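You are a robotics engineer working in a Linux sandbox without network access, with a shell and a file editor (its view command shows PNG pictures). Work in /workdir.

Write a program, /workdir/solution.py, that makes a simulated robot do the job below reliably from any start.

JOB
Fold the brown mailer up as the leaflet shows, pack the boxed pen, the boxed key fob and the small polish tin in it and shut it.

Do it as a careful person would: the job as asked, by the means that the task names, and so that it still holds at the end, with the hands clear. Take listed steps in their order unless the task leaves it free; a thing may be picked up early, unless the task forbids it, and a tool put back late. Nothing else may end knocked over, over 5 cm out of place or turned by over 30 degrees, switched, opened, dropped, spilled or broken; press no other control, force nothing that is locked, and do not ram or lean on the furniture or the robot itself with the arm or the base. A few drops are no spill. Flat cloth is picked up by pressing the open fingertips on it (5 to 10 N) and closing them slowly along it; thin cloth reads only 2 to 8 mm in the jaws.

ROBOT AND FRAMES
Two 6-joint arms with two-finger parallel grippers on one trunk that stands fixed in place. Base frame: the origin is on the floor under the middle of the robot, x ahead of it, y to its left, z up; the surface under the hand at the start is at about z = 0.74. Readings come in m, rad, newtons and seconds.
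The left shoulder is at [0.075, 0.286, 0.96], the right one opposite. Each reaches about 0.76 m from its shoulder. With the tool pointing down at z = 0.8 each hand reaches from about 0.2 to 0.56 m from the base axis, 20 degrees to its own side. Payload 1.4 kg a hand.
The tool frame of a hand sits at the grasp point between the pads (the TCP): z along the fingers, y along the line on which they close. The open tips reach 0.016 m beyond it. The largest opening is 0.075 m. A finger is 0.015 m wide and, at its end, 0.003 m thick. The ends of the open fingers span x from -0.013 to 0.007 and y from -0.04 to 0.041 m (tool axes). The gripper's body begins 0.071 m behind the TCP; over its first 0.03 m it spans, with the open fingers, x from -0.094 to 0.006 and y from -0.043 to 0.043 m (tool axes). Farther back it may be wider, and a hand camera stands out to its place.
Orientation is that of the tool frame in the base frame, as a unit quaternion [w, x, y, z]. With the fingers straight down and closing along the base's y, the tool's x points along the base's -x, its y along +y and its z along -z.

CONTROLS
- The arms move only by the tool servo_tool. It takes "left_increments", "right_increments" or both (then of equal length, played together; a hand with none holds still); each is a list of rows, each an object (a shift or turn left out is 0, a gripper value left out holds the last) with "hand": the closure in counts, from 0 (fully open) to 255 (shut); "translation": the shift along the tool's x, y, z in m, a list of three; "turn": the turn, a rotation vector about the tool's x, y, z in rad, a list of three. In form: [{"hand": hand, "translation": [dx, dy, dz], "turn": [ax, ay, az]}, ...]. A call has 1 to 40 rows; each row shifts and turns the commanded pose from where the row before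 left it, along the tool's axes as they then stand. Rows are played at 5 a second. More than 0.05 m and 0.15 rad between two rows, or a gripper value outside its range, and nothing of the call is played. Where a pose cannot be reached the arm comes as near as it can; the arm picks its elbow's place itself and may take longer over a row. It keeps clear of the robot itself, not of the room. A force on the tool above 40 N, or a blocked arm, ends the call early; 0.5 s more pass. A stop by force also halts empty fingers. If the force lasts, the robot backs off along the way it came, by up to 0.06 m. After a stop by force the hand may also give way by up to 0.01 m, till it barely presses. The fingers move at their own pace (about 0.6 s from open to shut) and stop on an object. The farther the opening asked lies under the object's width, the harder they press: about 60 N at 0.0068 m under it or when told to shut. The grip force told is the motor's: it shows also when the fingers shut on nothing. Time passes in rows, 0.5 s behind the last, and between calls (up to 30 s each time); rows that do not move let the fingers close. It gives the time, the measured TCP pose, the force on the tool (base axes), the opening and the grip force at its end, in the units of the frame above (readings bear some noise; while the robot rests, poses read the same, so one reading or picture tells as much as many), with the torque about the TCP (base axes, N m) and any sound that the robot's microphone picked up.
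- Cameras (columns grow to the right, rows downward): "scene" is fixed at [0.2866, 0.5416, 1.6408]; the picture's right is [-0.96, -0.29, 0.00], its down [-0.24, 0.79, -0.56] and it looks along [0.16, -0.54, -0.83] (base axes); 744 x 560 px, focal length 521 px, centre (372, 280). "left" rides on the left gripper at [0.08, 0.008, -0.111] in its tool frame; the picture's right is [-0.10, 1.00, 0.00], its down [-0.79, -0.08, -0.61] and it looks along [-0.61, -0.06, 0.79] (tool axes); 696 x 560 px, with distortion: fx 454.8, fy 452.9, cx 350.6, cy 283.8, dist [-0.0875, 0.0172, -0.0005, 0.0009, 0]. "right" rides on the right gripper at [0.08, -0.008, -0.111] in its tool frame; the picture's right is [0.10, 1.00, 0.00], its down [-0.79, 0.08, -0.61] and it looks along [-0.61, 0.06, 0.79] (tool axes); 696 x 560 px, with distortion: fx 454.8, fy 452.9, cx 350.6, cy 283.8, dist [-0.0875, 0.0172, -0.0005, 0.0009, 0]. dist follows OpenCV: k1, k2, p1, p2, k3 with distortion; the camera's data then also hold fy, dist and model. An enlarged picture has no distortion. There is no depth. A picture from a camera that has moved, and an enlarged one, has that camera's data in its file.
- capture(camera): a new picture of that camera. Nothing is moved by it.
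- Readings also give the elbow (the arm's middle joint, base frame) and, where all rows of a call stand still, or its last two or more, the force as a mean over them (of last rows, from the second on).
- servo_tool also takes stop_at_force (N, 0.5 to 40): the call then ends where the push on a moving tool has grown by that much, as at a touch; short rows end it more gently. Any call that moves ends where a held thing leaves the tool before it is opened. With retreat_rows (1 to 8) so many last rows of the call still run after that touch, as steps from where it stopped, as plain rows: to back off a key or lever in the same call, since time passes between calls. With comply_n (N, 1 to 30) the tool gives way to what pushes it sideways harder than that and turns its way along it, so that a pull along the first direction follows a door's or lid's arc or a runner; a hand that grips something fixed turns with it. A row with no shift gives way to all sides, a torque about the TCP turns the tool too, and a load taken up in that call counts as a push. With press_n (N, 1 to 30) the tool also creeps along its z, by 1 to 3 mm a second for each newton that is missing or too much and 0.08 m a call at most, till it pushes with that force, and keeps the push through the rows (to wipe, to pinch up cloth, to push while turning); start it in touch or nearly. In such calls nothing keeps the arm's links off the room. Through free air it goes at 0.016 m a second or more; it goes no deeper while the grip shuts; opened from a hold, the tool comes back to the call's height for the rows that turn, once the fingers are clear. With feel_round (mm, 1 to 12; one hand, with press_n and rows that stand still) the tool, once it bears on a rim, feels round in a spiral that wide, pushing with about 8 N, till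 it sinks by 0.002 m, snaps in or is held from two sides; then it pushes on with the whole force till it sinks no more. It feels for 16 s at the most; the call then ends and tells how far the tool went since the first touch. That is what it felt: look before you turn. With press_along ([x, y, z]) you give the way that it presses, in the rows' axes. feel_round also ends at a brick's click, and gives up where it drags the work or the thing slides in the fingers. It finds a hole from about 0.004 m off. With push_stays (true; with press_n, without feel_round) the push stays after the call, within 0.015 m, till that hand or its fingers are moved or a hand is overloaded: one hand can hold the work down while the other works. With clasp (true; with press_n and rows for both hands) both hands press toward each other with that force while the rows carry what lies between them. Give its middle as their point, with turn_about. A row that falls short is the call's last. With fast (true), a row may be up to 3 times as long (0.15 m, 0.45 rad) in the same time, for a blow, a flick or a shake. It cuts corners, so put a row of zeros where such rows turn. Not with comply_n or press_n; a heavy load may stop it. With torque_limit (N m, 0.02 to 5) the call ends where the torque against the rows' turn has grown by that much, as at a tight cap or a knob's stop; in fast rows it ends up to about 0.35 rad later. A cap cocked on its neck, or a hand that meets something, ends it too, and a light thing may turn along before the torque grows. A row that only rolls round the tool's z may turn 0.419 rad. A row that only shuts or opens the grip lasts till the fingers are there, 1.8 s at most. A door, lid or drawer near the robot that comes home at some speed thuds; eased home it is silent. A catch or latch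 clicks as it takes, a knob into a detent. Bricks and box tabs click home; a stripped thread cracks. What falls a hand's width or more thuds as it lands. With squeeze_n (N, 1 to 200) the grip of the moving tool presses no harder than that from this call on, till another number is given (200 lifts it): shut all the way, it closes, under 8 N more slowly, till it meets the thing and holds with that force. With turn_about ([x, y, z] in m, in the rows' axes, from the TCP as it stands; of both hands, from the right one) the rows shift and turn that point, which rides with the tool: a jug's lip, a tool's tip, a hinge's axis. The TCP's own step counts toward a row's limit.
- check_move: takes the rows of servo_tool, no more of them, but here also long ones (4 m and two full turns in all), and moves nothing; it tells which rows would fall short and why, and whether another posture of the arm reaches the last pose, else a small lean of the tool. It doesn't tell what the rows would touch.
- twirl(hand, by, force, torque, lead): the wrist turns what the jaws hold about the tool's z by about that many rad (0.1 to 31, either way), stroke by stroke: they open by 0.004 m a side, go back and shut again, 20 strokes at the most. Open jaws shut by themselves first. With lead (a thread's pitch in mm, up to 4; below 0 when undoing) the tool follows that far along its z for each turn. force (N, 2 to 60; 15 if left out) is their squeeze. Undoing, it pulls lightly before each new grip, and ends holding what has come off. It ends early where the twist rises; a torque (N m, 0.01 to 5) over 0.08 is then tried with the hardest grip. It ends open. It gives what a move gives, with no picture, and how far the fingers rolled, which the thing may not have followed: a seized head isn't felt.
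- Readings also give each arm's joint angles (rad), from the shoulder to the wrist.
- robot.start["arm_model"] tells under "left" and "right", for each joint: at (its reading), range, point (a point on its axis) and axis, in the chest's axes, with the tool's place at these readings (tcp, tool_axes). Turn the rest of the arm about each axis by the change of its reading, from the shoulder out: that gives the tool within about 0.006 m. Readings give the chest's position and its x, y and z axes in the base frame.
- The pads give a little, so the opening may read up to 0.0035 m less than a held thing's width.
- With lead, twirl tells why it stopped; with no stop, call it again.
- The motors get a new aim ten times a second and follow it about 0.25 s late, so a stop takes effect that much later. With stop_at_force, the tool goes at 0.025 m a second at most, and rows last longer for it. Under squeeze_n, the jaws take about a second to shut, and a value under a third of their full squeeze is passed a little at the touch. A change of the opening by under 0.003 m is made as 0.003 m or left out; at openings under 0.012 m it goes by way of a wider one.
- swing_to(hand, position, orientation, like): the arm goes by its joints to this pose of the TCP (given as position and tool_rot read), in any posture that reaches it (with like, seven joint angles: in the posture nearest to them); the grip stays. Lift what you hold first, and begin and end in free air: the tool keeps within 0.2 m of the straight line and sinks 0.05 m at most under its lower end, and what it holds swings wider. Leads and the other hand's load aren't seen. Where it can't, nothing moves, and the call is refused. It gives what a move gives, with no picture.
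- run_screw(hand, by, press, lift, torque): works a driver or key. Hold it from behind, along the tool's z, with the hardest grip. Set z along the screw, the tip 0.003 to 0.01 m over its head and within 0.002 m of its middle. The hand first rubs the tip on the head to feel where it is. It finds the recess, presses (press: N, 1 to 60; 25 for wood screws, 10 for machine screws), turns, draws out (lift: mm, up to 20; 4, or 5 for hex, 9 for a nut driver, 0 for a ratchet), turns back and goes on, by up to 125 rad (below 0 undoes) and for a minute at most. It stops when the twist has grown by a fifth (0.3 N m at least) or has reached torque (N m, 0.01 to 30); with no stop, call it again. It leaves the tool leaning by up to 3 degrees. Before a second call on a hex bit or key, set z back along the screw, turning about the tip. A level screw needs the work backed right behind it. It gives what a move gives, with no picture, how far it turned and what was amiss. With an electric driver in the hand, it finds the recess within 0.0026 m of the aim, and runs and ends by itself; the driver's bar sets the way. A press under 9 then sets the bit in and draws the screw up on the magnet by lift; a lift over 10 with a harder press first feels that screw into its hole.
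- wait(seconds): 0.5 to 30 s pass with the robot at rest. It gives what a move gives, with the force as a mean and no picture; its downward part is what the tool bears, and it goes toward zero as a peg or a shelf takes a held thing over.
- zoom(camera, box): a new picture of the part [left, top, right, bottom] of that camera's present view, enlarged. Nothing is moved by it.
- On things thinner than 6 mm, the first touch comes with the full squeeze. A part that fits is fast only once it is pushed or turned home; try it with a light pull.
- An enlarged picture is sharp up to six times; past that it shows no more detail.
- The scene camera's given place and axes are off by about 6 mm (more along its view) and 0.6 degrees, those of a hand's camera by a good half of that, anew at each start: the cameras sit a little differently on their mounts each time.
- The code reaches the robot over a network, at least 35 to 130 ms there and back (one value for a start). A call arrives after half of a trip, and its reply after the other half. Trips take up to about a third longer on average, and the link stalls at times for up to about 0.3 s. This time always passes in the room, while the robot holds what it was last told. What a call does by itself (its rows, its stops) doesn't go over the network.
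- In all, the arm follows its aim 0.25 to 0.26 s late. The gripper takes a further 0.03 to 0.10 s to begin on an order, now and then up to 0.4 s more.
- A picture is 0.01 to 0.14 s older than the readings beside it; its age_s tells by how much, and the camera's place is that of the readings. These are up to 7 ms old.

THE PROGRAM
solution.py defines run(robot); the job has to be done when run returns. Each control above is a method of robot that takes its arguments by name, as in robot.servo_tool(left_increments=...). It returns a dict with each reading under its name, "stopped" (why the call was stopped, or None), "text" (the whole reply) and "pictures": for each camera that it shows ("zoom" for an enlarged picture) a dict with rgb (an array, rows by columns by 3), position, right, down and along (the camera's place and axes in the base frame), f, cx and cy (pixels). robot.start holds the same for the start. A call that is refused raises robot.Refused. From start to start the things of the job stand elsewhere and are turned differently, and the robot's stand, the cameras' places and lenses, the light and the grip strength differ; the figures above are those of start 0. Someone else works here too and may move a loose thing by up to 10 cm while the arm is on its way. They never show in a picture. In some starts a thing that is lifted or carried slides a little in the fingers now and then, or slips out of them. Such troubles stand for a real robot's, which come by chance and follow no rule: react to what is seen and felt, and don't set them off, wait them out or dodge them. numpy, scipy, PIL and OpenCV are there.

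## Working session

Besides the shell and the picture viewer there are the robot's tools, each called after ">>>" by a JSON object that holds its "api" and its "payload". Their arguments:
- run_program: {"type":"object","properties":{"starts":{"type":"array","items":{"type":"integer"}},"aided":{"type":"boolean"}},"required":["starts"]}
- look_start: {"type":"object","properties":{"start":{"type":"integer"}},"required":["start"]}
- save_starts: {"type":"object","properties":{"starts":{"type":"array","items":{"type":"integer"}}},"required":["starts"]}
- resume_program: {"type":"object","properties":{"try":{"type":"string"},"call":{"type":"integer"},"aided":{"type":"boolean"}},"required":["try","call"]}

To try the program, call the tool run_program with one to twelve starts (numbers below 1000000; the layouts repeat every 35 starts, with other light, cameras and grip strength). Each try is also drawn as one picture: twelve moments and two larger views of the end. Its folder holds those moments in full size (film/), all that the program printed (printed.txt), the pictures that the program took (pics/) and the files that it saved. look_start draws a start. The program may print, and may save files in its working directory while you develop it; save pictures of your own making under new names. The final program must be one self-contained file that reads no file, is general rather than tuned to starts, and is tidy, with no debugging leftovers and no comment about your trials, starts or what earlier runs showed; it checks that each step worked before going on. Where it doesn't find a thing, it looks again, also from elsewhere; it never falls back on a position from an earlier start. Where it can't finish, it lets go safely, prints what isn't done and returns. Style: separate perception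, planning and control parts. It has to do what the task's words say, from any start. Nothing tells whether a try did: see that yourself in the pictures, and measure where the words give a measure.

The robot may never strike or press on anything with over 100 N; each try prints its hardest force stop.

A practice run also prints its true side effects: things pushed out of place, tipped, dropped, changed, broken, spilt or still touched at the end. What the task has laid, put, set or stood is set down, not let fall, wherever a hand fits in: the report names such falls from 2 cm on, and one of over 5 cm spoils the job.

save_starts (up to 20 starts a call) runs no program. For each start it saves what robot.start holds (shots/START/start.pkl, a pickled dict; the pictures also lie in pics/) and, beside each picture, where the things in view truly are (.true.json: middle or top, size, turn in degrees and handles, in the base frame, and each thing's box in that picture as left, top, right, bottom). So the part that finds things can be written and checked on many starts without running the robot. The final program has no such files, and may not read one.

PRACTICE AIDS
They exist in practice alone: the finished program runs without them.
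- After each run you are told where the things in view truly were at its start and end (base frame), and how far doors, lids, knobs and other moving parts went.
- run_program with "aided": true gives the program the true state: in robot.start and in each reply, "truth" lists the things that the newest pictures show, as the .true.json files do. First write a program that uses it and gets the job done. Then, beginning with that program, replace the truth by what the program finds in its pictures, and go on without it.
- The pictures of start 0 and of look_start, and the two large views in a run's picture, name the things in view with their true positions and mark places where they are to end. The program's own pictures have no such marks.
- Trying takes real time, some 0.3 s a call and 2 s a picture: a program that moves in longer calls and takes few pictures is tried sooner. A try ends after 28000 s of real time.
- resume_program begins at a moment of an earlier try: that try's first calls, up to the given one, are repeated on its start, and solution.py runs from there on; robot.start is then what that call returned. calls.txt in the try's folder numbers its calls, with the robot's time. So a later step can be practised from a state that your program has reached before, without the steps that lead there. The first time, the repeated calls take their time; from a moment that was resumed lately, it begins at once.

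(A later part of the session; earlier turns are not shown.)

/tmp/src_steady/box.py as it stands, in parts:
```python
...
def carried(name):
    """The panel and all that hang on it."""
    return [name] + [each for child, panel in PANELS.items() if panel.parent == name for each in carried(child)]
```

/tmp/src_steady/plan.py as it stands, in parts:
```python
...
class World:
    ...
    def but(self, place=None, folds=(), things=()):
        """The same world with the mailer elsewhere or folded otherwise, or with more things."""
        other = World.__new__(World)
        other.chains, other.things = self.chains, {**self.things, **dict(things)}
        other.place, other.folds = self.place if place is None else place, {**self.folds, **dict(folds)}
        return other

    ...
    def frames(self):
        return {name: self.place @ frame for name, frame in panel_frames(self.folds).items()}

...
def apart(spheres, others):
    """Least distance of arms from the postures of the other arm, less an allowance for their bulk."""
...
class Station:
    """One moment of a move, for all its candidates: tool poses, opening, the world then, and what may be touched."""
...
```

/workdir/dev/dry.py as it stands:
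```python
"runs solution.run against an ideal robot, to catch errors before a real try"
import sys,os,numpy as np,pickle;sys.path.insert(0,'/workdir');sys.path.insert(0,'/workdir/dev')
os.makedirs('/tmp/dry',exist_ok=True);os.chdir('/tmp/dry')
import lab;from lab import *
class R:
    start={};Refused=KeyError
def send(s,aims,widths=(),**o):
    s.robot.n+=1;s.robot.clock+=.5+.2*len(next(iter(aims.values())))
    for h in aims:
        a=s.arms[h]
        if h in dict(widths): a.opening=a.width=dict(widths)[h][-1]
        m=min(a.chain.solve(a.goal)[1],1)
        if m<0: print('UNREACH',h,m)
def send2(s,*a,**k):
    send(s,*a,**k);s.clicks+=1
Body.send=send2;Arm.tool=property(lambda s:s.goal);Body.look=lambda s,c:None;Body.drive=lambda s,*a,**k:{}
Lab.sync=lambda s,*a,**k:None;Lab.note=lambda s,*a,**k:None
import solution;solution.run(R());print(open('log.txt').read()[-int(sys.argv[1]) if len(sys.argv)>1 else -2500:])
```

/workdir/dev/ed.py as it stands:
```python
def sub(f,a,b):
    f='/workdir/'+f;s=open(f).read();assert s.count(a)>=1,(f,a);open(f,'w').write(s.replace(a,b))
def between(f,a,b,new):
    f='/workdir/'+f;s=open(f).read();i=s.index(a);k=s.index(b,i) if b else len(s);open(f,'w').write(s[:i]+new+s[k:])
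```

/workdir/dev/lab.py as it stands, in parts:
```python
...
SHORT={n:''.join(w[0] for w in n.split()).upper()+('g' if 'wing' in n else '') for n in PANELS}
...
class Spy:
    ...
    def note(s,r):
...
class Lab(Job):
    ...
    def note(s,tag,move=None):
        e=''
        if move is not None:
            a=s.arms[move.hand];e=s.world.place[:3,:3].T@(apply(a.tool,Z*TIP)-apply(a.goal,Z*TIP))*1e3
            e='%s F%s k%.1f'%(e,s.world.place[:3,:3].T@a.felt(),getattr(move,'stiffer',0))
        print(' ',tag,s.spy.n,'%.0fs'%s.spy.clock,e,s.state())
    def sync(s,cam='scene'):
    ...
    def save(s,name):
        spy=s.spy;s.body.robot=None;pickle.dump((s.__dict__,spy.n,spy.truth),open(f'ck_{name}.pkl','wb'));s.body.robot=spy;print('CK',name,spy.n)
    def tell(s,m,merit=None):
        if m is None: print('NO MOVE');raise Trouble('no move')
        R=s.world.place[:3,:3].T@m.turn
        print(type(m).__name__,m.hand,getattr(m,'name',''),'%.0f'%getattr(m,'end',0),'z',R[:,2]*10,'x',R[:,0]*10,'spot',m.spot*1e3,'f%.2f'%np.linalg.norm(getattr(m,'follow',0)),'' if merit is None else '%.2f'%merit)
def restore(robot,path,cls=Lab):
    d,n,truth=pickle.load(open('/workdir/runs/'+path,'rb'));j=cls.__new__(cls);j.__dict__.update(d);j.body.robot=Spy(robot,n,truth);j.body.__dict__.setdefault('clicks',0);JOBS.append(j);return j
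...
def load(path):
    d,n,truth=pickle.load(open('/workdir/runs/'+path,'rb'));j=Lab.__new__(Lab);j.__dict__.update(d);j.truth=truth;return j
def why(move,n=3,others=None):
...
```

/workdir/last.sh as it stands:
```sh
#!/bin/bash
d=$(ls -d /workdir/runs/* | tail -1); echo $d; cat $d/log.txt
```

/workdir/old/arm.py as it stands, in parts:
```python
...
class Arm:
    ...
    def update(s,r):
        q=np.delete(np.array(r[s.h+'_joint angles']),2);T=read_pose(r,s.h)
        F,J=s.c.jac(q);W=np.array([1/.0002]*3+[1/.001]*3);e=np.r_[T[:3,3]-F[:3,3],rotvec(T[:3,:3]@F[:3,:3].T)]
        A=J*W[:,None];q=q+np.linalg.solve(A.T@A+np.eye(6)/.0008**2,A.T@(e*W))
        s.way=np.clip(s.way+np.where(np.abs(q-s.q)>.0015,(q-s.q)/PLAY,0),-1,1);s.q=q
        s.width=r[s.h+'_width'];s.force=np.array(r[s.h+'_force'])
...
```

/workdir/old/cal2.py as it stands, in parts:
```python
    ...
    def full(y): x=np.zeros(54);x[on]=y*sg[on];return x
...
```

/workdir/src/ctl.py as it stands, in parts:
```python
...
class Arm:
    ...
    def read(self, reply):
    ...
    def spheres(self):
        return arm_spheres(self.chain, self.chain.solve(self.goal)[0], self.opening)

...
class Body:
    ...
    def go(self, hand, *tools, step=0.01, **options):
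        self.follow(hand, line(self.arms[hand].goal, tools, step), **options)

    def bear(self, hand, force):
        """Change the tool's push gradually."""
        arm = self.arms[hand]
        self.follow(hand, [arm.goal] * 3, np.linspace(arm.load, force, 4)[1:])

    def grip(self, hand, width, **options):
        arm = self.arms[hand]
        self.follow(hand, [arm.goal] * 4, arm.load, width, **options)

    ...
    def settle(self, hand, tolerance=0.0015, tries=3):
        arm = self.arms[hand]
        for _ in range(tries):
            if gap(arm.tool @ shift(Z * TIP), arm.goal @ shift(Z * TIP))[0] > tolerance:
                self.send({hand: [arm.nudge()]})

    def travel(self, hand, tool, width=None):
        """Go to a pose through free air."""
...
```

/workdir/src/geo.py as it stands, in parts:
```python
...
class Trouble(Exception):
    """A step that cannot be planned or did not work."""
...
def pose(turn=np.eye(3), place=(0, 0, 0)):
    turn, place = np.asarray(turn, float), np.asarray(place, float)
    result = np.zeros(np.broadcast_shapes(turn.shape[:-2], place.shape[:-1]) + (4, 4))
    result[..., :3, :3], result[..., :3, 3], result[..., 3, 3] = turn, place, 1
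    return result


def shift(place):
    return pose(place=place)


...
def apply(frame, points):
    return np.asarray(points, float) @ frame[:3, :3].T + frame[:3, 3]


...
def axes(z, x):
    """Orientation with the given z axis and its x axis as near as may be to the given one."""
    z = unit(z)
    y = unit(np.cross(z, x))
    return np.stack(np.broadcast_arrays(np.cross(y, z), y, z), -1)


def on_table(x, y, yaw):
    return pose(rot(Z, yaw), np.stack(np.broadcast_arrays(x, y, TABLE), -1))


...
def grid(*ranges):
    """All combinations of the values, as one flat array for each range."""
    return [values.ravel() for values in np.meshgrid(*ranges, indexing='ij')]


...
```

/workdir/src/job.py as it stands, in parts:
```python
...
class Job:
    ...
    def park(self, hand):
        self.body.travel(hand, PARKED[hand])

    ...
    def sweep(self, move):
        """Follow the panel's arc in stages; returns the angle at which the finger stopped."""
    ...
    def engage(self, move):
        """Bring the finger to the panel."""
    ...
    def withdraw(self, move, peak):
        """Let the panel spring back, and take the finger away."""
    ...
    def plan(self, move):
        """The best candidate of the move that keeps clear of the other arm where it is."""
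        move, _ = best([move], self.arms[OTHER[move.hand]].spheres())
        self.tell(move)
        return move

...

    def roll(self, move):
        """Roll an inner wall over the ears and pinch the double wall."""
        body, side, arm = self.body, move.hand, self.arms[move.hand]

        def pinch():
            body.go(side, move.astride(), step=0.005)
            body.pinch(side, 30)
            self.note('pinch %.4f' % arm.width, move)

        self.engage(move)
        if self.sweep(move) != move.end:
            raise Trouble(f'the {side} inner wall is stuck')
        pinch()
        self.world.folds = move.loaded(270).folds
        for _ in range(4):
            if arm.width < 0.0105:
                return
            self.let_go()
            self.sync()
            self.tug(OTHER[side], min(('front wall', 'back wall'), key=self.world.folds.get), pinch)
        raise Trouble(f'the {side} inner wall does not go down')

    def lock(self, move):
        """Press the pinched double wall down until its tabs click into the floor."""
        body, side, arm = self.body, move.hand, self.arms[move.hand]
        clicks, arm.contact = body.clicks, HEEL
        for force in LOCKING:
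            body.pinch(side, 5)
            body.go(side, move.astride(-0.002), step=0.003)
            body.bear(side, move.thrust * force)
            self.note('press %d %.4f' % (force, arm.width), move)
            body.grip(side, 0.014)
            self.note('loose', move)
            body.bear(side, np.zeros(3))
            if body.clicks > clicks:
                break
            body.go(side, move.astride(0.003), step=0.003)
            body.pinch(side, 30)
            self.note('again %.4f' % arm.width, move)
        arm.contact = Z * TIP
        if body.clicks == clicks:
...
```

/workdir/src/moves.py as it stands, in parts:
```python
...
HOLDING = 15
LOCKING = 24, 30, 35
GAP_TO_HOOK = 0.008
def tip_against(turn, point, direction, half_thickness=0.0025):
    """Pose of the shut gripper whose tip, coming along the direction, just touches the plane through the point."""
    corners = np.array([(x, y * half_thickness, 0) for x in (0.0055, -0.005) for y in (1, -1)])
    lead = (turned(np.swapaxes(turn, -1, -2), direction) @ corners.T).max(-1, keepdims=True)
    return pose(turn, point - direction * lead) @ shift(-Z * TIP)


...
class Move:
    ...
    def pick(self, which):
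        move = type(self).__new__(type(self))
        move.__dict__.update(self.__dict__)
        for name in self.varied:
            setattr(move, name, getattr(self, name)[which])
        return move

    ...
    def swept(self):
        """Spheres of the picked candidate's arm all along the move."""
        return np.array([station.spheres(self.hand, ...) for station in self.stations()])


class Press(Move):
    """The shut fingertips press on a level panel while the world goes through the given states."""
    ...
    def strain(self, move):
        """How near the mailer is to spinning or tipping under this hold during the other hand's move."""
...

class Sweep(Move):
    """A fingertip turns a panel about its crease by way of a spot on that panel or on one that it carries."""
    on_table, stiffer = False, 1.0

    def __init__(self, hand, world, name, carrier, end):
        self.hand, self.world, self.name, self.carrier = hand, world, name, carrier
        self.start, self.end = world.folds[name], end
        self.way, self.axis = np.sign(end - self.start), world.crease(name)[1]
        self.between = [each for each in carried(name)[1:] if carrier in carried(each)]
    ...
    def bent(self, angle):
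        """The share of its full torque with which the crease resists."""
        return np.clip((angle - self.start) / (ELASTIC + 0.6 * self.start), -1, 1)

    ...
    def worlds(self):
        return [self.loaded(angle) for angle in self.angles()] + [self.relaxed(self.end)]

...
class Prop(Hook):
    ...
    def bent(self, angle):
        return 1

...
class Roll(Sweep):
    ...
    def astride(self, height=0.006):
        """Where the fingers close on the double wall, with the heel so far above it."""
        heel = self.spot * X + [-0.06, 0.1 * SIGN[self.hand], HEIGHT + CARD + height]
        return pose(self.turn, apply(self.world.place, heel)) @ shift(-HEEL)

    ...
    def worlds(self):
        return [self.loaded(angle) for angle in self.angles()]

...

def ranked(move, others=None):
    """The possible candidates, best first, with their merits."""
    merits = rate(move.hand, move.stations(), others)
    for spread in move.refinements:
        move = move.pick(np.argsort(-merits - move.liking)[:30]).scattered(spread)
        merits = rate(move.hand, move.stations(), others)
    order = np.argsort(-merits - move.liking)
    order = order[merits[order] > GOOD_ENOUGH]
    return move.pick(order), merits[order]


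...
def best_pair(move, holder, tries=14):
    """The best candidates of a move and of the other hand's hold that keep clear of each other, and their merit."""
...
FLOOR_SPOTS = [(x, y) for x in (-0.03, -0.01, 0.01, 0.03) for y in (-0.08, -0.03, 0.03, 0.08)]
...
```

>>> {"api": "resume_program", "payload": {"try": "runs/076_start17", "call": 517, "aided": true}}

```text
start 17: the program ran to its end; ended at 925 s after 25 calls; force stops 0; side effects: none; picture: runs/078_start17/film.png
truly, at the start (base frame, m): brown mailer middle [0.341, 0.09, 0.741], turned -69.0 degrees; boxed pen middle [0.413, -0.265, 0.766], turned -139.0 degrees; brown mailer inside top [0.345, 0.092, 0.743], turned -69.0 degrees; boxed key fob middle [0.37, -0.329, 0.766], turned -139.0 degrees; small polish tin middle [0.29, -0.226, 0.766], turned -139.0 degrees; brown mailer front wall middle [0.251, 0.055, 0.741], turned to 0.0 degrees (shut 90.0, open 0.0); order board middle [0.365, -0.267, 0.749], turned -139.0 degrees; brown mailer right front ear middle [0.299, -0.064, 0.741], turned to -0.0 degrees (shut 90.0, open 0.0); brown mailer right outer wall middle [0.392, -0.039, 0.741], turned to 0.0 degrees (shut 90.0, open 0.0); brown mailer left front ear middle [0.206, 0.174, 0.741], turned to -0.0 degrees (shut 90.0, open 0.0); brown mailer right inner wall middle [0.42, -0.111, 0.741], turned to 0.0 degrees (shut 90.0, open 0.0); brown mailer right wall top middle [0.406, -0.076, 0.741], turned to 0.0 degrees (shut 90.0, open 0.0); brown mailer back wall middle [0.432, 0.125, 0.741], turned to -0.0 degrees (shut 90.0, open 0.0); brown mailer left outer wall middle [0.291, 0.219, 0.741], turned to 0.0 degrees (shut 90.0, open 0.0); brown mailer right back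 ear middle [0.477, 0.006, 0.741], turned to 0.0 degrees (shut 90.0, open 0.0); brown mailer left wall top middle [0.276, 0.256, 0.741], turned to 0.0 degrees (shut 90.0, open 0.0)
truly, at the end (base frame, m): brown mailer middle [0.454, 0.141, 0.741], turned -86.0 degrees; boxed pen middle [0.413, -0.265, 0.766], turned -139.0 degrees; brown mailer inside top [0.458, 0.142, 0.743], turned -86.0 degrees; boxed key fob middle [0.37, -0.329, 0.766], turned -139.0 degrees; small polish tin middle [0.29, -0.226, 0.766], turned -139.0 degrees; order board middle [0.365, -0.267, 0.749], turned -139.0 degrees; brown mailer left lid wing middle [0.5, 0.264, 0.872], turned to 1.2 degrees (shut 90.0, open 0.0); brown mailer left wall top middle [0.447, 0.241, 0.813], turned to 80.3 degrees (shut 90.0, open 0.0); brown mailer left front ear middle [0.412, 0.239, 0.776], turned to 89.6 degrees (shut 90.0, open 0.0); brown mailer left outer wall middle [0.446, 0.245, 0.777], turned to 89.7 degrees (shut 90.0, open 0.0); brown mailer left inner wall middle [0.447, 0.238, 0.779], turned to 99.0 degrees (shut 90.0, open 0.0)
truly, parts that move: brown mailer front wall turns from 90 (shut) to 0 (open) degrees: 0 at the start, 0 to 88.9 on the way, 88.9 at the end; brown mailer right front ear turns from 90 (shut) to 0 (open) degrees: -0 at the start, -0 to 89.6 on the way, 89.5 at the end; brown mailer right outer wall turns from 90 (shut) to 0 (open) degrees: 0 at the start, 0 to 89.9 on the way, 89.6 at the end; brown mailer left front ear turns from 90 (shut) to 0 (open) degrees: -0 at the start, -0 to 89.6 on the way, 89.6 at the end; brown mailer right inner wall turns from 90 (shut) to 0 (open) degrees: 0 at the start, 0 to 89.7 on the way, 89.7 at the end; brown mailer right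 wall top turns from 90 (shut) to 0 (open) degrees: 0 at the start, 0 to 90.9 on the way, 89.7 at the end; brown mailer back wall turns from 90 (shut) to 0 (open) degrees: -0 at the start, -0 to 88.8 on the way, 88.8 at the end; brown mailer left outer wall turns from 90 (shut) to 0 (open) degrees: 0 at the start, 0 to 89.9 on the way, 89.7 at the end
```

```bash
cd /workdir; ./last.sh | cut -c1-150 | tail -32
```

```text
/workdir/runs/078_start17
  astride 518 880s [ 4.9 -0.3  7.4] F[ 1.6  0.3 -3.1] k1.2 (0.450 0.139 0.741 y3 t0) FW=88 BW=87 L=8 LFE=90 LBE~90 LOW=89 LWT=98 LIW~54 RFE=90 RBE=90 
  32 519 882s [ 5.4 -6.1  6.9] F[ 0.5  2.2 -1.3] k1.2 (0.450 0.140 0.742 y3 t0) FW=88 BW=87 L=8 LFE=90 LBE~90 LOW=89 LWT=98 LIW~54 RFE=90 RBE=90 ROW=9
  settled 522 884s [ 5.3 -4.9  5.1] F[ 2.7  4.1 -6.7] k1.2 (0.450 0.140 0.741 y3 t0) FW=88 BW=87 L=8 LFE=90 LBE~90 LOW=89 LWT=98 LIW~54 RFE=90 RBE=90 
  pinch 0.0189 523 887s [ 6.1 -7.7  5.4] F[ 0.1  3.1 -2.4] k1.2 (0.451 0.142 0.742 y2 t0) FW=88 BW=87 L=8 LFE=90 LBE~90 LOW=89 LWT=86 LIW~54 RFE=90 RB
  pinch 0.0179 524 890s [ 6.4 -7.4  5.6] F[ 0.1  3.1 -2.4] k1.2 (0.451 0.142 0.742 y2 t0) FW=88 BW=87 L=8 LFE=90 LBE~90 LOW=89 LWT=83 LIW~54 RFE=90 RB
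  pinch 0.0168 525 893s [ 7.  -7.1  6. ] F[-0.   3.1 -2.3] k1.2 (0.451 0.142 0.742 y2 t0) FW=88 BW=87 L=8 LFE=90 LBE~90 LOW=89 LWT=80 LIW~54 RFE=90 RB
  pinch 0.0151 526 896s [ 7.4 -6.6  6.2] F[-0.3  3.  -2. ] k1.2 (0.452 0.142 0.742 y2 t0) FW=88 BW=87 L=8 LFE=90 LBE~90 LOW=89 LWT=76 LIW~54 RFE=90 RB
  pinch 0.0086 527 899s [ 6.8 -2.1  5.5] F[ 5.2  0.9 -7.2] k1.2 (0.451 0.142 0.741 y2 t0) FW=88 BW=87 L=8 LFE=90 LBE~90 LOW=90 LWT=72 LIW~54 RFE=90 RB
CK pinched2 527
  loose 0.0127 529 902s [6.6 0.9 5. ] F[ 4.9  3.1 -9.1] k1.2 (0.451 0.143 0.742 y2 t0) FW=88 BW=87 L=8 LFE=90 LBE~90 LOW=90 LWT=77 LIW~54 RFE=90 RBE=9
   SOUND 530 heard: click, click | click, click
  down 530 903s [8.2 0.5 9.7] F[ 3.7  3.2 -7.1] k1.2 (0.451 0.143 0.741 y2 t0) FW=88 BW=87 L=8 LFE=90 LBE~90 LOW=90 LWT=80 LIW~54 RFE=90 RBE=90 ROW=90
  press 6 531 904s [9.  0.5 6.8] F[ 0.7  3.8 -7.5] k1.2 (0.451 0.143 0.741 y2 t0) FW=88 BW=88 L=8 LFE=90 LBE~90 LOW=90 LWT=80 LIW~54 RFE=90 RBE=90 ROW
  end 542 925s  (0.454 0.141 0.741 y4 t0) FW~89 BW~93 LFE=90 LBE~90 LOW=90 LWT=80 LIW=99 RFE~90 RBE~90 ROW~90 RWT~90 RIW~90
CK tray 542
real 89
```

```bash
cd /workdir; python3 - <<'E'
import sys;sys.path.insert(0,'dev')
from ed import *
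sub('src/moves.py',"LOCKING = 24, 30, 35","LOCKING = 10, 16, 22, 28")
sub('src/moves.py',"def ranked(move, others=None):",'''class Wing(Sweep):
    """One of the open fingers turns a lid wing in until the jaws can squeeze it flat on the lid."""
    varied = ('turn', 'side', 'spot', 'liking')
    width, follow, reach = OPEN, np.zeros(3), 0.06

    def __init__(self, hand, world):
        name = f'{hand} lid wing'
        super().__init__(hand, world, name, name, 128)
        self.touch = [name]
        pitch, skew, self.side = grid(np.arange(0, 56, 5), (-8, 0, 8), (1, -1))
        inward = axes(-Y * SIGN[hand], np.outer(self.side, -X * SIGN[hand]))
        self.turn = world.frames()['lid'][:3, :3] @ rot(X, skew * DEG) @ rot(Z, -pitch * SIGN[hand] * DEG) @ inward
        self.side = np.sign(self.turn[:, :, 1] @ world.frames()['lid'][:3, 2])
        self.spot = np.tile([0.192, 0.139 * SIGN[hand], 0], (len(pitch), 1))
        self.liking = -0.004 * pitch - 0.02 * np.abs(skew)

    def loaded(self, angle):
        sway = 13 * self.bent(angle) * np.cos(angle * DEG) * np.interp(angle, (self.end, 160), (1, 0))
        return self.world.but(folds={self.name: angle, 'lid': self.world.folds['lid'] + sway})

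    def relaxed(self, angle, share=1):
        world = self.loaded(angle + share * (95 - angle))
        return world.but(folds={'lid': world.folds['lid'] * (1 - share) + self.world.folds['lid'] * share})

    def at(self, world, off=0.0, width=OPEN):
        frame = world.frames()[self.carrier]
        corner = tip_against(self.turn, apply(frame, self.spot) - frame[:3, 2] * off, frame[:3, 2], 0.0015)
        return corner @ shift(-Y * np.asarray(self.side)[..., None] * (width / 2 + 0.0015))

    def clear(self, world):
        return self.at(world, 0.016) @ shift(-Z * 0.035)

    def squeezing(self):
        """Poses and openings with which the jaws close on wing and lid."""
        widths = np.linspace(OPEN, 0.012, 8)
        angles = np.linspace(self.end, 172, 8)
        return [self.at(self.loaded(angle), 0, width) for angle, width in zip(angles, widths)], widths

    def stations(self):
        flat = Station(self.squeezing()[0][-1], 0.012, self.loaded(172), [self.name, 'lid'], 0.09)
        return super().stations() + [flat]


class Flap(Sweep):
    """The fingers take the tuck flap by its faces and bend it while the lid leans back."""
    varied = ('grasp', 'spot', 'liking')
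    width, reach = 0.04, 0.05

    def __init__(self, hand, world, end=112, recline=-40):
        super().__init__(hand, world, 'tuck flap', 'tuck flap', end)
        self.touch, self.recline = ['tuck flap'], recline - world.folds['lid']
        skew, facing, y = grid(np.arange(-45, 46, 15), (1, -1), (-0.04, 0, 0.04))
        self.grasp = rot(Z, skew * DEG) @ axes(-X, facing[:, None] * Y)
        self.spot = np.c_[np.full(len(y), 0.28), y, np.full(len(y), CARD / 2)]
        self.liking = -0.002 * np.abs(skew) - 2 * np.abs(y)

    @property
    def turn(self):
        return self.at(self.world)[..., :3, :3]

    def loaded(self, angle):
        share = (angle - self.start) / (self.end - self.start)
        return self.world.but(folds={self.name: angle, 'lid': self.world.folds['lid'] + share * self.recline})

    def relaxed(self, angle, share=1):
        world = super().relaxed(angle, share)
        bend = world.folds['lid'] - self.world.folds['lid']
        return world.but(folds={'lid': world.folds['lid'] - share * 0.55 * bend})

    def at(self, world, off=0.0):
        return world.frames()[self.carrier] @ pose(self.grasp, self.spot) @ shift(-Z * (TIP + off))

    def clear(self, world):
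        return self.at(world, 0.055)

    def push(self, angle):
        return -3 * self.bent(angle) * self.loaded(angle).frames()['lid'][:3, 2]


def ranked(move, others=None):''')
E
cat > /tmp/t.py <<'E'
import sys;sys.path.insert(0,'/workdir/dev')
from lab import *
j=load('078_start17/ck_tray.pkl');w=j.world
w.folds.update({'front wall':89,'back wall':88,'lid':8})
print({SHORT[k]:round(v) for k,v in w.folds.items()})
def show(m,spots=FLOOR_SPOTS):
    why(m,2)
    a,h,s=best_pair(m,Press(OTHER[m.hand],m.worlds(),spots))
    if a: j.tell(a,s);j.tell(h)
for pl in [(.454,.141,4),(.42,.1,0),(.42,.05,0)]:
    print('=====',pl);w.place=on_table(pl[0],pl[1],pl[2]*DEG)
    for h in HANDS: show(Wing(h,w.but()))
    for h in HANDS: show(Wing(h,w.but(folds={OTHER[h]+' lid wing':93})))
    for h in HANDS: show(Flap(h,w.but(folds={'left lid wing':93,'right lid wing':93})))
E
OMP_NUM_THREADS=1 python3 /tmp/t.py
```

```text
{'F': 0, 'FW': 89, 'BW': 88, 'L': 8, 'TF': 0, 'LFE': 90, 'LBE': 90, 'LLWg': 1, 'LOW': 90, 'LWT': 80, 'LIW': 99, 'RFE': 90, 'RBE': 90, 'RLWg': 0, 'ROW': 90, 'RWT': 90, 'RIW': 90}
===== (0.454, 0.141, 4)
cands 72 reachable 23 ok 7
  merit 0.83 margin 0.24 z [ 1.7 -8.6 -4.8] x [-0.2 -5.   8.7] 0.0188 st7 left lid wing depth 0.013
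  merit 0.75 margin 0.29 z [ 1.7 -8.1 -5.6] x [-0.1 -5.7  8.2] 0.0136 st9 tuck flap depth -0.114
Wing left left lid wing 128 z [ 0.7 -7.1 -7. ] x [-0.7 -7.1  7. ] spot [192. 139.   0.] f0.00 -0.02
Press right  0 z [ 6.1 -0.4 -7.9] x [-7.9  0.7 -6.1] spot [ 10. -30.   3.] f0.00 
cands 72 reachable 16 ok 5
  merit 0.60 margin 0.21 z [1.4 9.9 0.1] x [ 1.   0.  -9.9] 0.0098 st9 tuck flap depth -0.036
  merit 0.53 margin 0.12 z [ 0.1 10.  -0.9] x [ 1.  -0.9 -9.9] 0.0091 st9 tuck flap depth -0.036
Wing right right lid wing 128 z [ 0.1 10.  -0.9] x [ 1.  -0.9 -9.9] spot [ 192. -139.    0.] f0.00 0.14
Press left  0 z [ 6.1 -0.4 -7.9] x [-7.9  0.7 -6.1] spot [10. 30.  3.] f0.00 
cands 72 reachable 23 ok 7
  merit 0.83 margin 0.24 z [ 1.7 -8.6 -4.8] x [-0.2 -5.   8.7] 0.0188 st7 left lid wing depth 0.013
  merit 0.75 margin 0.29 z [ 1.7 -8.1 -5.6] x [-0.1 -5.7  8.2] 0.0136 st9 tuck flap depth -0.114
Wing left left lid wing 128 z [ 0.7 -7.1 -7. ] x [-0.7 -7.1  7. ] spot [192. 139.   0.] f0.00 -0.02
Press right  0 z [ 6.1 -0.4 -7.9] x [-7.9  0.7 -6.1] spot [ 10. -30.   3.] f0.00 
cands 72 reachable 16 ok 5
  merit 0.60 margin 0.21 z [1.4 9.9 0.1] x [ 1.   0.  -9.9] 0.0098 st9 tuck flap depth -0.036
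  merit 0.53 margin 0.12 z [ 0.1 10.  -0.9] x [ 1.  -0.9 -9.9] 0.0091 st9 tuck flap depth -0.036
Wing right right lid wing 128 z [ 0.1 10.  -0.9] x [ 1.  -0.9 -9.9] spot [ 192. -139.    0.] f0.00 0.14
Press left  0 z [ 6.1 -0.4 -7.9] x [-7.9  0.7 -6.1] spot [10. 30.  3.] f0.00 
cands 42 reachable 16 ok 6
  merit 0.77 margin 0.23 z [ 0.9 -5.  -8.6] x [ 0.5  8.7 -5. ] 0.0144 st6 lid depth 0.013
  merit 0.74 margin 0.34 z [ 0.7 -7.1 -7. ] x [ 0.7  7.1 -7. ] 0.0133 st6 lid depth 0.013
cands 42 reachable 0 ok 0
  merit -0.71 margin -0.06 z [ 0.7  7.1 -7. ] x [-0.7  7.1  7. ] -0.0125 st6 right lid wing depth -0.051
  merit -0.90 margin -0.14 z [ 0.7  7.1 -7. ] x [-0.7  7.1  7. ] -0.0204 st6 right lid wing depth -0.079
===== (0.42, 0.1, 0)
cands 72 reachable 31 ok 9
  merit 0.89 margin 0.29 z [ 1.7 -9.  -4.1] x [-0.4 -4.2  9.1] 0.0200 st7 left lid wing depth 0.013
  merit 0.87 margin 0.36 z [ 1.7 -8.6 -4.8] x [-0.2 -5.   8.7] 0.0188 st7 left lid wing depth 0.013
Wing left left lid wing 128 z [ 0.6 -8.2 -5.7] x [-0.9 -5.7  8.1] spot [192. 139.   0.] f0.00 0.11
Press right  0 z [ 6.1 -0.  -7.9] x [-7.9  0.2 -6.1] spot [ 10. -30.   3.] f0.00 
cands 72 reachable 41 ok 11
  merit 0.50 margin 0.11 z [ 0.1 10.  -0.9] x [ 1.  -0.9 -9.9] 0.0091 st9 tuck flap depth -0.036
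  merit 0.49 margin 0.11 z [1.4 9.9 0.1] x [ 1.   0.  -9.9] 0.0098 st9 tuck flap depth -0.036
Wing right right lid wing 128 z [ 0.1 10.  -0.9] x [ 1.  -0.9 -9.9] spot [ 192. -139.    0.] f0.00 0.23
Press left  0 z [ 6.1 -0.  -7.9] x [-7.9  0.2 -6.1] spot [10. 30.  3.] f0.00 
cands 72 reachable 31 ok 9
  merit 0.89 margin 0.29 z [ 1.7 -9.  -4.1] x [-0.4 -4.2  9.1] 0.0200 st7 left lid wing depth 0.013
  merit 0.87 margin 0.36 z [ 1.7 -8.6 -4.8] x [-0.2 -5.   8.7] 0.0188 st7 left lid wing depth 0.013
Wing left left lid wing 128 z [ 0.6 -8.2 -5.7] x [-0.9 -5.7  8.1] spot [192. 139.   0.] f0.00 0.11
Press right  0 z [ 6.1 -0.  -7.9] x [-7.9  0.2 -6.1] spot [ 10. -30.   3.] f0.00 
cands 72 reachable 41 ok 11
  merit 0.50 margin 0.11 z [ 0.1 10.  -0.9] x [ 1.  -0.9 -9.9] 0.0091 st9 tuck flap depth -0.036
  merit 0.49 margin 0.11 z [1.4 9.9 0.1] x [ 1.   0.  -9.9] 0.0098 st9 tuck flap depth -0.036
Wing right right lid wing 128 z [ 0.1 10.  -0.9] x [ 1.  -0.9 -9.9] spot [ 192. -139.    0.] f0.00 0.23
Press left  0 z [ 6.1 -0.  -7.9] x [-7.9  0.2 -6.1] spot [10. 30.  3.] f0.00 
cands 42 reachable 18 ok 7
  merit 0.77 margin 0.30 z [ 0.9 -5.  -8.6] x [ 0.5  8.7 -5. ] 0.0144 st6 lid depth 0.013
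  merit 0.74 margin 0.43 z [ 0.7 -7.1 -7. ] x [ 0.7  7.1 -7. ] 0.0133 st6 lid depth 0.013
cands 42 reachable 2 ok 1
  merit 0.74 margin 0.19 z [ 0.7  7.1 -7. ] x [ 0.7 -7.1 -7. ] 0.0133 st6 lid depth 0.013
  merit -0.46 margin 0.28 z [ 0.7  7.1 -7. ] x [ 0.7 -7.1 -7. ] -0.0070 st6 right lid wing depth -0.051
===== (0.42, 0.05, 0)
cands 72 reachable 41 ok 14
  merit 0.87 margin 0.31 z [ 0.5 -8.7 -5. ] x [-0.9 -5.   8.6] 0.0188 st9 tuck flap depth -0.114
  merit 0.80 margin 0.22 z [ 0.4 -9.1 -4.2] x [-0.9 -4.2  9. ] 0.0230 st7 left lid wing depth 0.013
Wing left left lid wing 128 z [ 0.4 -9.1 -4.2] x [-0.9 -4.2  9. ] spot [192. 139.   0.] f0.00 0.15
Press right  0 z [ 6.1 -0.  -7.9] x [-7.9  0.2 -6.1] spot [ 10. -30.   3.] f0.00 
cands 72 reachable 38 ok 9
  merit 0.67 margin 0.18 z [-0.5  8.1 -5.8] x [-1.7  5.7  8.1] 0.0113 st9 tuck flap depth -0.114
  merit 0.65 margin 0.15 z [-0.7  8.6 -5.1] x [-1.6  5.   8.5] 0.0178 st9 tuck flap depth -0.114
Wing right right lid wing 128 z [ 0.2  9.8 -1.7] x [ 1.  -1.7 -9.8] spot [ 192. -139.    0.] f0.00 0.15
Press left  0 z [ 6.1 -0.  -7.9] x [-7.9  0.2 -6.1] spot [10. 30.  3.] f0.00 
cands 72 reachable 41 ok 14
  merit 0.87 margin 0.31 z [ 0.5 -8.7 -5. ] x [-0.9 -5.   8.6] 0.0188 st9 tuck flap depth -0.114
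  merit 0.80 margin 0.22 z [ 0.4 -9.1 -4.2] x [-0.9 -4.2  9. ] 0.0230 st7 left lid wing depth 0.013
Wing left left lid wing 128 z [ 0.4 -9.1 -4.2] x [-0.9 -4.2  9. ] spot [192. 139.   0.] f0.00 0.15
Press right  0 z [ 6.1 -0.  -7.9] x [-7.9  0.2 -6.1] spot [ 10. -30.   3.] f0.00 
cands 72 reachable 38 ok 9
  merit 0.67 margin 0.18 z [-0.5  8.1 -5.8] x [-1.7  5.7  8.1] 0.0113 st9 tuck flap depth -0.114
  merit 0.65 margin 0.15 z [-0.7  8.6 -5.1] x [-1.6  5.   8.5] 0.0178 st9 tuck flap depth -0.114
Wing right right lid wing 128 z [ 0.2  9.8 -1.7] x [ 1.  -1.7 -9.8] spot [ 192. -139.    0.] f0.00 0.15
Press left  0 z [ 6.1 -0.  -7.9] x [-7.9  0.2 -6.1] spot [10. 30.  3.] f0.00 
cands 42 reachable 15 ok 5
  merit 0.77 margin 0.30 z [ 0.9 -5.  -8.6] x [ 0.5  8.7 -5. ] 0.0144 st6 lid depth 0.013
  merit 0.74 margin 0.44 z [ 0.7 -7.1 -7. ] x [ 0.7  7.1 -7. ] 0.0133 st6 lid depth 0.013
cands 42 reachable 4 ok 2
  merit 0.74 margin 0.29 z [ 0.7  7.1 -7. ] x [ 0.7 -7.1 -7. ] 0.0133 st6 lid depth 0.013
  merit 0.46 margin 0.10 z [ 0.9  5.  -8.6] x [ 0.5 -8.7 -5. ] 0.0095 st6 right lid wing depth -0.051
```

```bash
cd /workdir; cat > /tmp/t.py <<'E'
import sys;sys.path.insert(0,'/workdir/dev')
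from lab import *
j=load('078_start17/ck_tray.pkl');w=j.world
w.folds.update({'front wall':89,'back wall':88,'lid':8,'left lid wing':93,'right lid wing':93})
for pl in [(.454,.141,4),(.42,.05,0)]:
    print('=====',pl);w.place=on_table(pl[0],pl[1],pl[2]*DEG)
    m,me=ranked(Flap('left',w.but()))
    H=Press('right',m.worlds(),FLOOR_SPOTS);why(H,2);H,hm=ranked(H);print(len(hm))
    held=np.array([s.spheres('right',...) for s in H.stations()[:2]])
    for k in range(len(me)):
        o=m.pick(k);j.tell(o,me[k]);d=apart(held,o.swept());i=d.min(0).argmax();print(d[:,i]*1e3,H.strain(o)[i]);j.tell(H.pick(i),hm[i])
E
OMP_NUM_THREADS=1 python3 /tmp/t.py
```

```text
===== (0.454, 0.141, 4)
cands 16320 reachable 2889 ok 11
  merit 0.52 margin 0.11 z [ 2.3 -1.6 -9.6] x [-9.7  0.2 -2.4] 0.0080 st6 right lid wing depth -0.079
  merit 0.39 margin 0.26 z [ 3.7 -1.8 -9.1] x [-9.3 -0.3 -3.7] 0.0058 st1 front wall depth -0.079
11
Flap left tuck flap 112 z [ 0.9 -5.  -8.6] x [ 0.5  8.7 -5. ] spot [280.    0.    1.5] f0.00 0.77
[ 36.9 -26. ] 0.370368159045969
Press right  0 z [ 7.6 -0.5 -6.4] x [-6.4  0.7 -7.7] spot [ 30. -30.   3.] f0.00 0.31
Flap left tuck flap 112 z [ 0.7 -7.1 -7. ] x [ 0.7  7.1 -7. ] spot [280.    0.    1.5] f0.00 0.74
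[ 46.4 -18.6] 0.370368159045969
Press right  0 z [ 7.5  1.6 -6.4] x [-6.5 -0.2 -7.6] spot [30. 30.  3.] f0.00 0.29
Flap left tuck flap 112 z [ 1.  -2.6 -9.6] x [-0.3 -9.7  2.6] spot [280.  -40.    1.5] f0.00 0.68
[ 45.1 -19.9] 0.3104047094248233
Press right  0 z [ 7.6 -0.5 -6.4] x [-6.4  0.7 -7.7] spot [ 30. -30.   3.] f0.00 0.31
Flap left tuck flap 112 z [ 0.9 -5.  -8.6] x [ 0.5  8.7 -5. ] spot [280.   40.    1.5] f0.00 0.59
[ 48.9 -17.5] 0.4902950582882605
Press right  0 z [ 7.6 -0.5 -6.4] x [-6.4  0.7 -7.7] spot [ 30. -30.   3.] f0.00 0.31
Flap left tuck flap 112 z [ 0.9 -5.  -8.6] x [ 0.5  8.7 -5. ] spot [280.  -40.    1.5] f0.00 0.57
[ 38.2 -36.2] 0.3104047094248233
Press right  0 z [ 7.6 -0.5 -6.4] x [-6.4  0.7 -7.7] spot [ 30. -30.   3.] f0.00 0.31
Flap left tuck flap 112 z [ 1.  -2.6 -9.6] x [ 0.3  9.7 -2.6] spot [280.   40.    1.5] f0.00 0.31
[ 44.  -27.3] 0.4902950582882605
Press right  0 z [ 7.6 -0.5 -6.4] x [-6.4  0.7 -7.7] spot [ 30. -30.   3.] f0.00 0.31
===== (0.42, 0.05, 0)
cands 16320 reachable 4604 ok 25
  merit 0.66 margin 0.37 z [ 2.5 -1.4 -9.6] x [-9.7 -0.4 -2.5] 0.0110 st6 left lid wing depth -1.000
  merit 0.62 margin 0.53 z [ 2.5 -1.2 -9.6] x [-9.7 -0.4 -2.4] 0.0101 st8 right lid wing depth -0.079
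25
Flap left tuck flap 112 z [ 0.9 -5.  -8.6] x [ 0.5  8.7 -5. ] spot [280.    0.    1.5] f0.00 0.77
[ 28.4 -21.3] 0.37036815904596904
Press right  0 z [ 7.7 -0.  -6.4] x [-6.4  0.2 -7.7] spot [ 30. -30.   3.] f0.00 0.32
Flap left tuck flap 112 z [ 0.7 -7.1 -7. ] x [ 0.7  7.1 -7. ] spot [280.    0.    1.5] f0.00 0.74
[ 36.4 -17.6] 0.37036815904596904
Press right  0 z [ 7.7 -0.  -6.4] x [-6.4  0.2 -7.7] spot [ 30. -30.   3.] f0.00 0.32
Flap left tuck flap 112 z [ 0.9 -5.  -8.6] x [ 0.5  8.7 -5. ] spot [280.   40.    1.5] f0.00 0.59
[ 40.  -13.5] 0.4902950582882605
Press right  0 z [ 7.7 -0.  -6.4] x [-6.4  0.2 -7.7] spot [ 30. -30.   3.] f0.00 0.32
Flap left tuck flap 112 z [ 0.9 -5.  -8.6] x [ 0.5  8.7 -5. ] spot [280.  -40.    1.5] f0.00 0.57
[ 24.1 -36.6] 0.3104047094248233
Press right  0 z [ 7.7 -0.  -6.4] x [-6.4  0.2 -7.7] spot [ 30. -30.   3.] f0.00 0.32
Flap left tuck flap 112 z [ 1.  -2.6 -9.6] x [ 0.3  9.7 -2.6] spot [280.   40.    1.5] f0.00 0.43
[ 35.4 -22.6] 0.4902950582882605
Press right  0 z [ 7.7 -0.  -6.4] x [-6.4  0.2 -7.7] spot [ 30. -30.   3.] f0.00 0.32
```

```bash
cd /workdir; python3 - <<'E'
import sys;sys.path.insert(0,'dev')
from ed import *
sub('src/moves.py',"class Sweep(Move):",'''class Clamp(Move):
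    """The fingers take the finished side wall on their side while the world goes through the given states."""
    varied = ('turn', 'spot', 'liking')
    width = 0.036

    def __init__(self, hand, worlds):
        pitch, x, z = grid(np.arange(0, 76, 7.5), np.arange(-0.04, 0.001, 0.01), (0.048, 0.056))
        self.hand, self.worlds = hand, worlds
        self.turn = worlds[0].place[:3, :3] @ rot(Y, -pitch * DEG) @ axes(-Z, -X)
        self.spot = np.c_[x, np.full(len(x), 0.1 * SIGN[hand]), z]
        self.liking = -10 * (z - 0.048)

    def at(self, place, height=0.0):
        return pose(self.turn, apply(place, self.spot) + Z * height) @ shift(-Z * TIP)

    def clear(self, place):
        return self.at(place, 0.02) @ shift(-Z * 0.045)

    def strain(self, move):
        return 0

    def stations(self):
        touch = carried(f'{self.hand} outer wall') + [f'{self.hand} front ear', f'{self.hand} back ear']
        first, last = self.worlds[0], self.worlds[-1]
        return ([Station(self.at(world.place), 0.012, world, touch, 0.08) for world in self.worlds[::-1]]
                + [Station(self.at(world.place), self.width, world, touch, 0.08) for world in (first, last)]
                + [Station(self.clear(world.place), self.width, world) for world in (first, last)])


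class Sweep(Move):''')
E
cat > /tmp/t.py <<'E'
import sys;sys.path.insert(0,'/workdir/dev')
from lab import *
j=load('078_start17/ck_tray.pkl');w=j.world
w.folds.update({'front wall':89,'back wall':88,'lid':8})
def show(m):
    a,h,s=best_pair(m,Clamp(OTHER[m.hand],m.worlds()))
    if a: j.tell(a,s);j.tell(h)
    else: print('none',type(m).__name__,m.hand,len(ranked(m)[1]),len(ranked(Clamp(OTHER[m.hand],m.worlds()))[1]))
for pl in [(.454,.141,4),(.44,.05,0)]:
    print('=====',pl);w.place=on_table(pl[0],pl[1],pl[2]*DEG)
    print('wings first')
    for h in HANDS: show(Wing(h,w.but()))
    for h in HANDS: show(Wing(h,w.but(folds={OTHER[h]+' lid wing':93})))
    for h in HANDS: show(Flap(h,w.but(folds={'left lid wing':93,'right lid wing':93})))
    print('flap first')
    for h in HANDS: show(Flap(h,w.but()))
    for h in HANDS: show(Wing(h,w.but(folds={OTHER[h]+' lid wing':93,'tuck flap':57,'lid':-14})))
E
OMP_NUM_THREADS=1 python3 /tmp/t.py
```

```text
===== (0.454, 0.141, 4)
wings first
Wing left left lid wing 128 z [ 1.7 -8.6 -4.8] x [-0.2 -5.   8.7] spot [192. 139.   0.] f0.00 0.55
Clamp right  0 z [ 7.1 -0.  -7.1] x [-7.1  0.  -7.1] spot [   0. -100.   48.] f0.00 
Wing right right lid wing 128 z [ 0.1 10.  -0.9] x [ 1.  -0.9 -9.9] spot [ 192. -139.    0.] f0.00 0.51
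Clamp left  0 z [ 7.1 -0.  -7.1] x [-7.1  0.  -7.1] spot [  0. 100.  48.] f0.00 
none Wing left 7 0
Wing right right lid wing 128 z [ 0. 10.  0.] x [ 1.   0.  -9.9] spot [ 192. -139.    0.] f0.00 0.17
Clamp left  0 z [ 8.7 -0.  -5. ] x [-5.  -0.  -8.7] spot [-10. 100.  56.] f0.00 
Flap left tuck flap 112 z [ 0.9 -5.  -8.6] x [ 0.5  8.7 -5. ] spot [280.    0.    1.5] f0.00 0.31
Clamp right  0 z [ 7.9  0.  -6.1] x [-6.1 -0.  -7.9] spot [ -20. -100.   56.] f0.00 
none Flap right 0 5
flap first
Flap left tuck flap 112 z [ 0.7 -7.1 -7. ] x [ 0.7  7.1 -7. ] spot [280.    0.    1.5] f0.00 0.65
Clamp right  0 z [ 6.1  0.  -7.9] x [-7.9 -0.  -6.1] spot [   0. -100.   48.] f0.00 
none Flap right 0 42
none Wing left 0 14
Wing right right lid wing 128 z [ 1.3  9.9 -0.4] x [-2.8 -0.  -9.6] spot [ 192. -139.    0.] f0.00 0.34
Clamp left  0 z [ 7.9  0.  -6.1] x [-6.1 -0.  -7.9] spot [-10. 100.  56.] f0.00 
===== (0.44, 0.05, 0)
wings first
Wing left left lid wing 128 z [ 0.5 -8.7 -5. ] x [-0.9 -5.   8.6] spot [192. 139.   0.] f0.00 0.70
Clamp right  0 z [ 7.1  0.  -7.1] x [-7.1  0.  -7.1] spot [   0. -100.   48.] f0.00 
Wing right right lid wing 128 z [ 0.2  9.8 -1.7] x [ 1.  -1.7 -9.8] spot [ 192. -139.    0.] f0.00 0.38
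Clamp left  0 z [ 7.1  0.  -7.1] x [-7.1  0.  -7.1] spot [  0. 100.  48.] f0.00 
none Wing left 11 0
Wing right right lid wing 128 z [ 0.1 10.  -0.9] x [ 1.  -0.9 -9.9] spot [ 192. -139.    0.] f0.00 0.15
Clamp left  0 z [ 8.7  0.  -5. ] x [-5.   0.  -8.7] spot [-10. 100.  56.] f0.00 
Flap left tuck flap 112 z [ 0.9 -5.  -8.6] x [ 0.5  8.7 -5. ] spot [280.    0.    1.5] f0.00 0.31
Clamp right  0 z [ 7.9  0.  -6.1] x [-6.1  0.  -7.9] spot [ -20. -100.   56.] f0.00 
Flap right tuck flap 112 z [ 0.7  7.1 -7. ] x [ 0.7 -7.1 -7. ] spot [280.    0.    1.5] f0.00 0.28
Clamp left  0 z [ 7.9  0.  -6.1] x [-6.1  0.  -7.9] spot [-20. 100.  56.] f0.00 
flap first
Flap left tuck flap 112 z [ 0.7 -7.1 -7. ] x [ 0.7  7.1 -7. ] spot [280.    0.    1.5] f0.00 0.65
Clamp right  0 z [ 6.1  0.  -7.9] x [-7.9  0.  -6.1] spot [   0. -100.   48.] f0.00 
Flap right tuck flap 112 z [ 0.7  7.1 -7. ] x [ 0.7 -7.1 -7. ] spot [280.    0.    1.5] f0.00 0.65
Clamp left  0 z [ 6.1  0.  -7.9] x [-7.9  0.  -6.1] spot [  0. 100.  48.] f0.00 
none Wing left 0 14
Wing right right lid wing 128 z [ 1.3  9.9 -0.4] x [-2.8  0.  -9.6] spot [ 192. -139.    0.] f0.00 0.27
Clamp left  0 z [ 7.1  0.  -7.1] x [-7.1  0.  -7.1] spot [-20. 100.  48.] f0.00 
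```

```bash
cd /workdir; python3 - <<'E'
import sys;sys.path.insert(0,'dev')
from ed import *
s=open('src/job.py').read()
a=s.index("    def roll(self")
s=s[:a]+'''    def roll(self, move):
        """Roll an inner wall over the ears and pinch the double wall."""
        body, side, arm = self.body, move.hand, self.arms[move.hand]
        self.engage(move)
        if self.sweep(move) != move.end:
            raise Trouble(f'the {side} inner wall is stuck')
        body.go(side, move.astride(0.004), step=0.005)
        body.grip(side, 0.032)
        body.settle(side, 0.002)
        self.world.folds = move.loaded(270).folds
        for _ in range(30):
            body.pinch(side, 60, 12)
            self.note('pinch %.4f' % arm.width, move)
            if arm.width < 0.01:
                return
        raise Trouble(f'the {side} inner wall does not go down')

    def lock(self, move):
        """Press the pinched double wall down until its tabs click into the floor."""
        body, side, arm = self.body, move.hand, self.arms[move.hand]
        clicks, arm.contact, outward = body.clicks, HEEL, 3 * SIGN[side] * self.world.place[:3, 1]
        body.bear(side, outward)
        body.grip(side, 0.013)
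        body.go(side, move.astride(-0.002), step=0.003, force=outward)
        for force in LOCKING:
            if body.clicks == clicks or force < 20:
                body.bear(side, outward + move.thrust * force)
                self.note('press %d %.4f' % (force, arm.width), move)
        body.bear(side, np.zeros(3))
        arm.contact = Z * TIP
        if body.clicks == clicks:
            raise Trouble(f'the tabs of the {side} wall do not click')

    def clamp(self, clamp):
        body, hand, place = self.body, clamp.hand, clamp.worlds[0].place
        body.travel(hand, clamp.clear(place), clamp.width)
        body.settle(hand, 0.003, 1)
        body.go(hand, clamp.at(place, 0.02), clamp.at(place))
        body.settle(hand, 0.002, 1)
        body.pinch(hand, 25)
        body.bear(hand, -6 * Z)
        self.holder = clamp

    def unclamp(self):
        clamp, self.holder = self.holder, None
        self.body.bear(clamp.hand, np.zeros(3))
        self.body.grip(clamp.hand, clamp.width, squeeze_n=200)
        self.body.go(clamp.hand, clamp.at(self.world.place, 0.02), clamp.clear(self.world.place))

    def fold_wing(self, move):
        body, hand = self.body, move.hand
        self.engage(move)
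        if self.sweep(move) == move.end:
            path, widths = move.squeezing()
            body.follow(hand, path, width=widths)
            self.note('squeezing', move)
            body.pinch(hand, 20)
            self.note('squeezed %.4f' % self.arms[hand].width, move)
            body.follow(hand, path[::-1], width=widths[::-1], squeeze_n=200)
        self.withdraw(move, move.end)

    def fold_flap(self, move):
        body, hand = self.body, move.hand
        body.travel(hand, move.clear(move.world), move.width)
        body.settle(hand, 0.003, 1)
        body.go(hand, move.at(move.world))
        body.pinch(hand, 25)
        self.note('grasp %.4f' % self.arms[hand].width, move)
        angles = np.linspace(move.start, move.end, 24)
        for stage in np.array_split(angles, 4):
            body.follow(hand, [move.at(move.loaded(angle)) for angle in stage], [move.push(angle) for angle in stage])
            self.note('stage', move)
        shares, rest = np.linspace(0, 1, 9)[1:], move.relaxed(move.end)
        body.follow(hand, [move.at(move.relaxed(move.end, share)) for share in shares])
        body.grip(hand, move.width, squeeze_n=200)
        body.go(hand, move.clear(rest))
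        self.world.folds = rest.folds
        self.note('off', move)
'''
open('src/job.py','w').write(s)
E
cat > solution.py <<'E'
import sys; sys.path.insert(0,'/workdir/dev')
from lab import *
@quiet
def run(robot):
    j=restore(robot,'078_start17/ck_tray.pkl');w=j.world;b=j.body;j.holder=None
    w.folds.update({'front wall':89,'back wall':88,'lid':8})
    m=Wing('left',w.but());m,h,s=best_pair(m,Clamp('right',m.worlds()));j.tell(m,s);j.tell(h)
    j.clamp(h);j.note('clamped',h);j.save('clamped')
    j.fold_wing(m);j.sync('left');j.note('wing');j.save('wing1')
    m=j.plan(Flap('left',w.but()));j.fold_flap(m);j.sync('left');j.note('flap');j.save('flap')
    j.unclamp();j.park('right');j.sync()
    m=Wing('right',w.but());m,h,s=best_pair(m,Clamp('left',m.worlds()));j.tell(m,s);j.tell(h)
    j.clamp(h);j.note('clamped',h);j.fold_wing(m);j.sync('right');j.note('wing');j.unclamp()
    for h in HANDS: j.park(h)
    j.sync();j.note('end');j.save('flaps')
E
python3 dev/dry.py
```

```text
Wing left left lid wing 128 z [ 1.7 -8.6 -4.8] x [-0.2 -5.   8.7] spot [192. 139.   0.] f0.00 0.55
Clamp right  0 z [ 7.1 -0.  -7.1] x [-7.1  0.  -7.1] spot [   0. -100.   48.] f0.00 
CK clamped 546
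CK wing1 559
Flap left tuck flap 112 z [ 0.7 -7.1 -7. ] x [ 0.7  7.1 -7. ] spot [280.    0.    1.5] f0.00 
CK flap 569
Wing right right lid wing 128 z [ 1.3  9.9 -0.4] x [-2.7 -0.  -9.6] spot [ 192. -139.    0.] f0.00 0.34
Clamp left  0 z [ 7.9  0.  -6.1] x [-6.1 -0.  -7.9] spot [-10. 100.  56.] f0.00 
CK flaps 595
real 2
```

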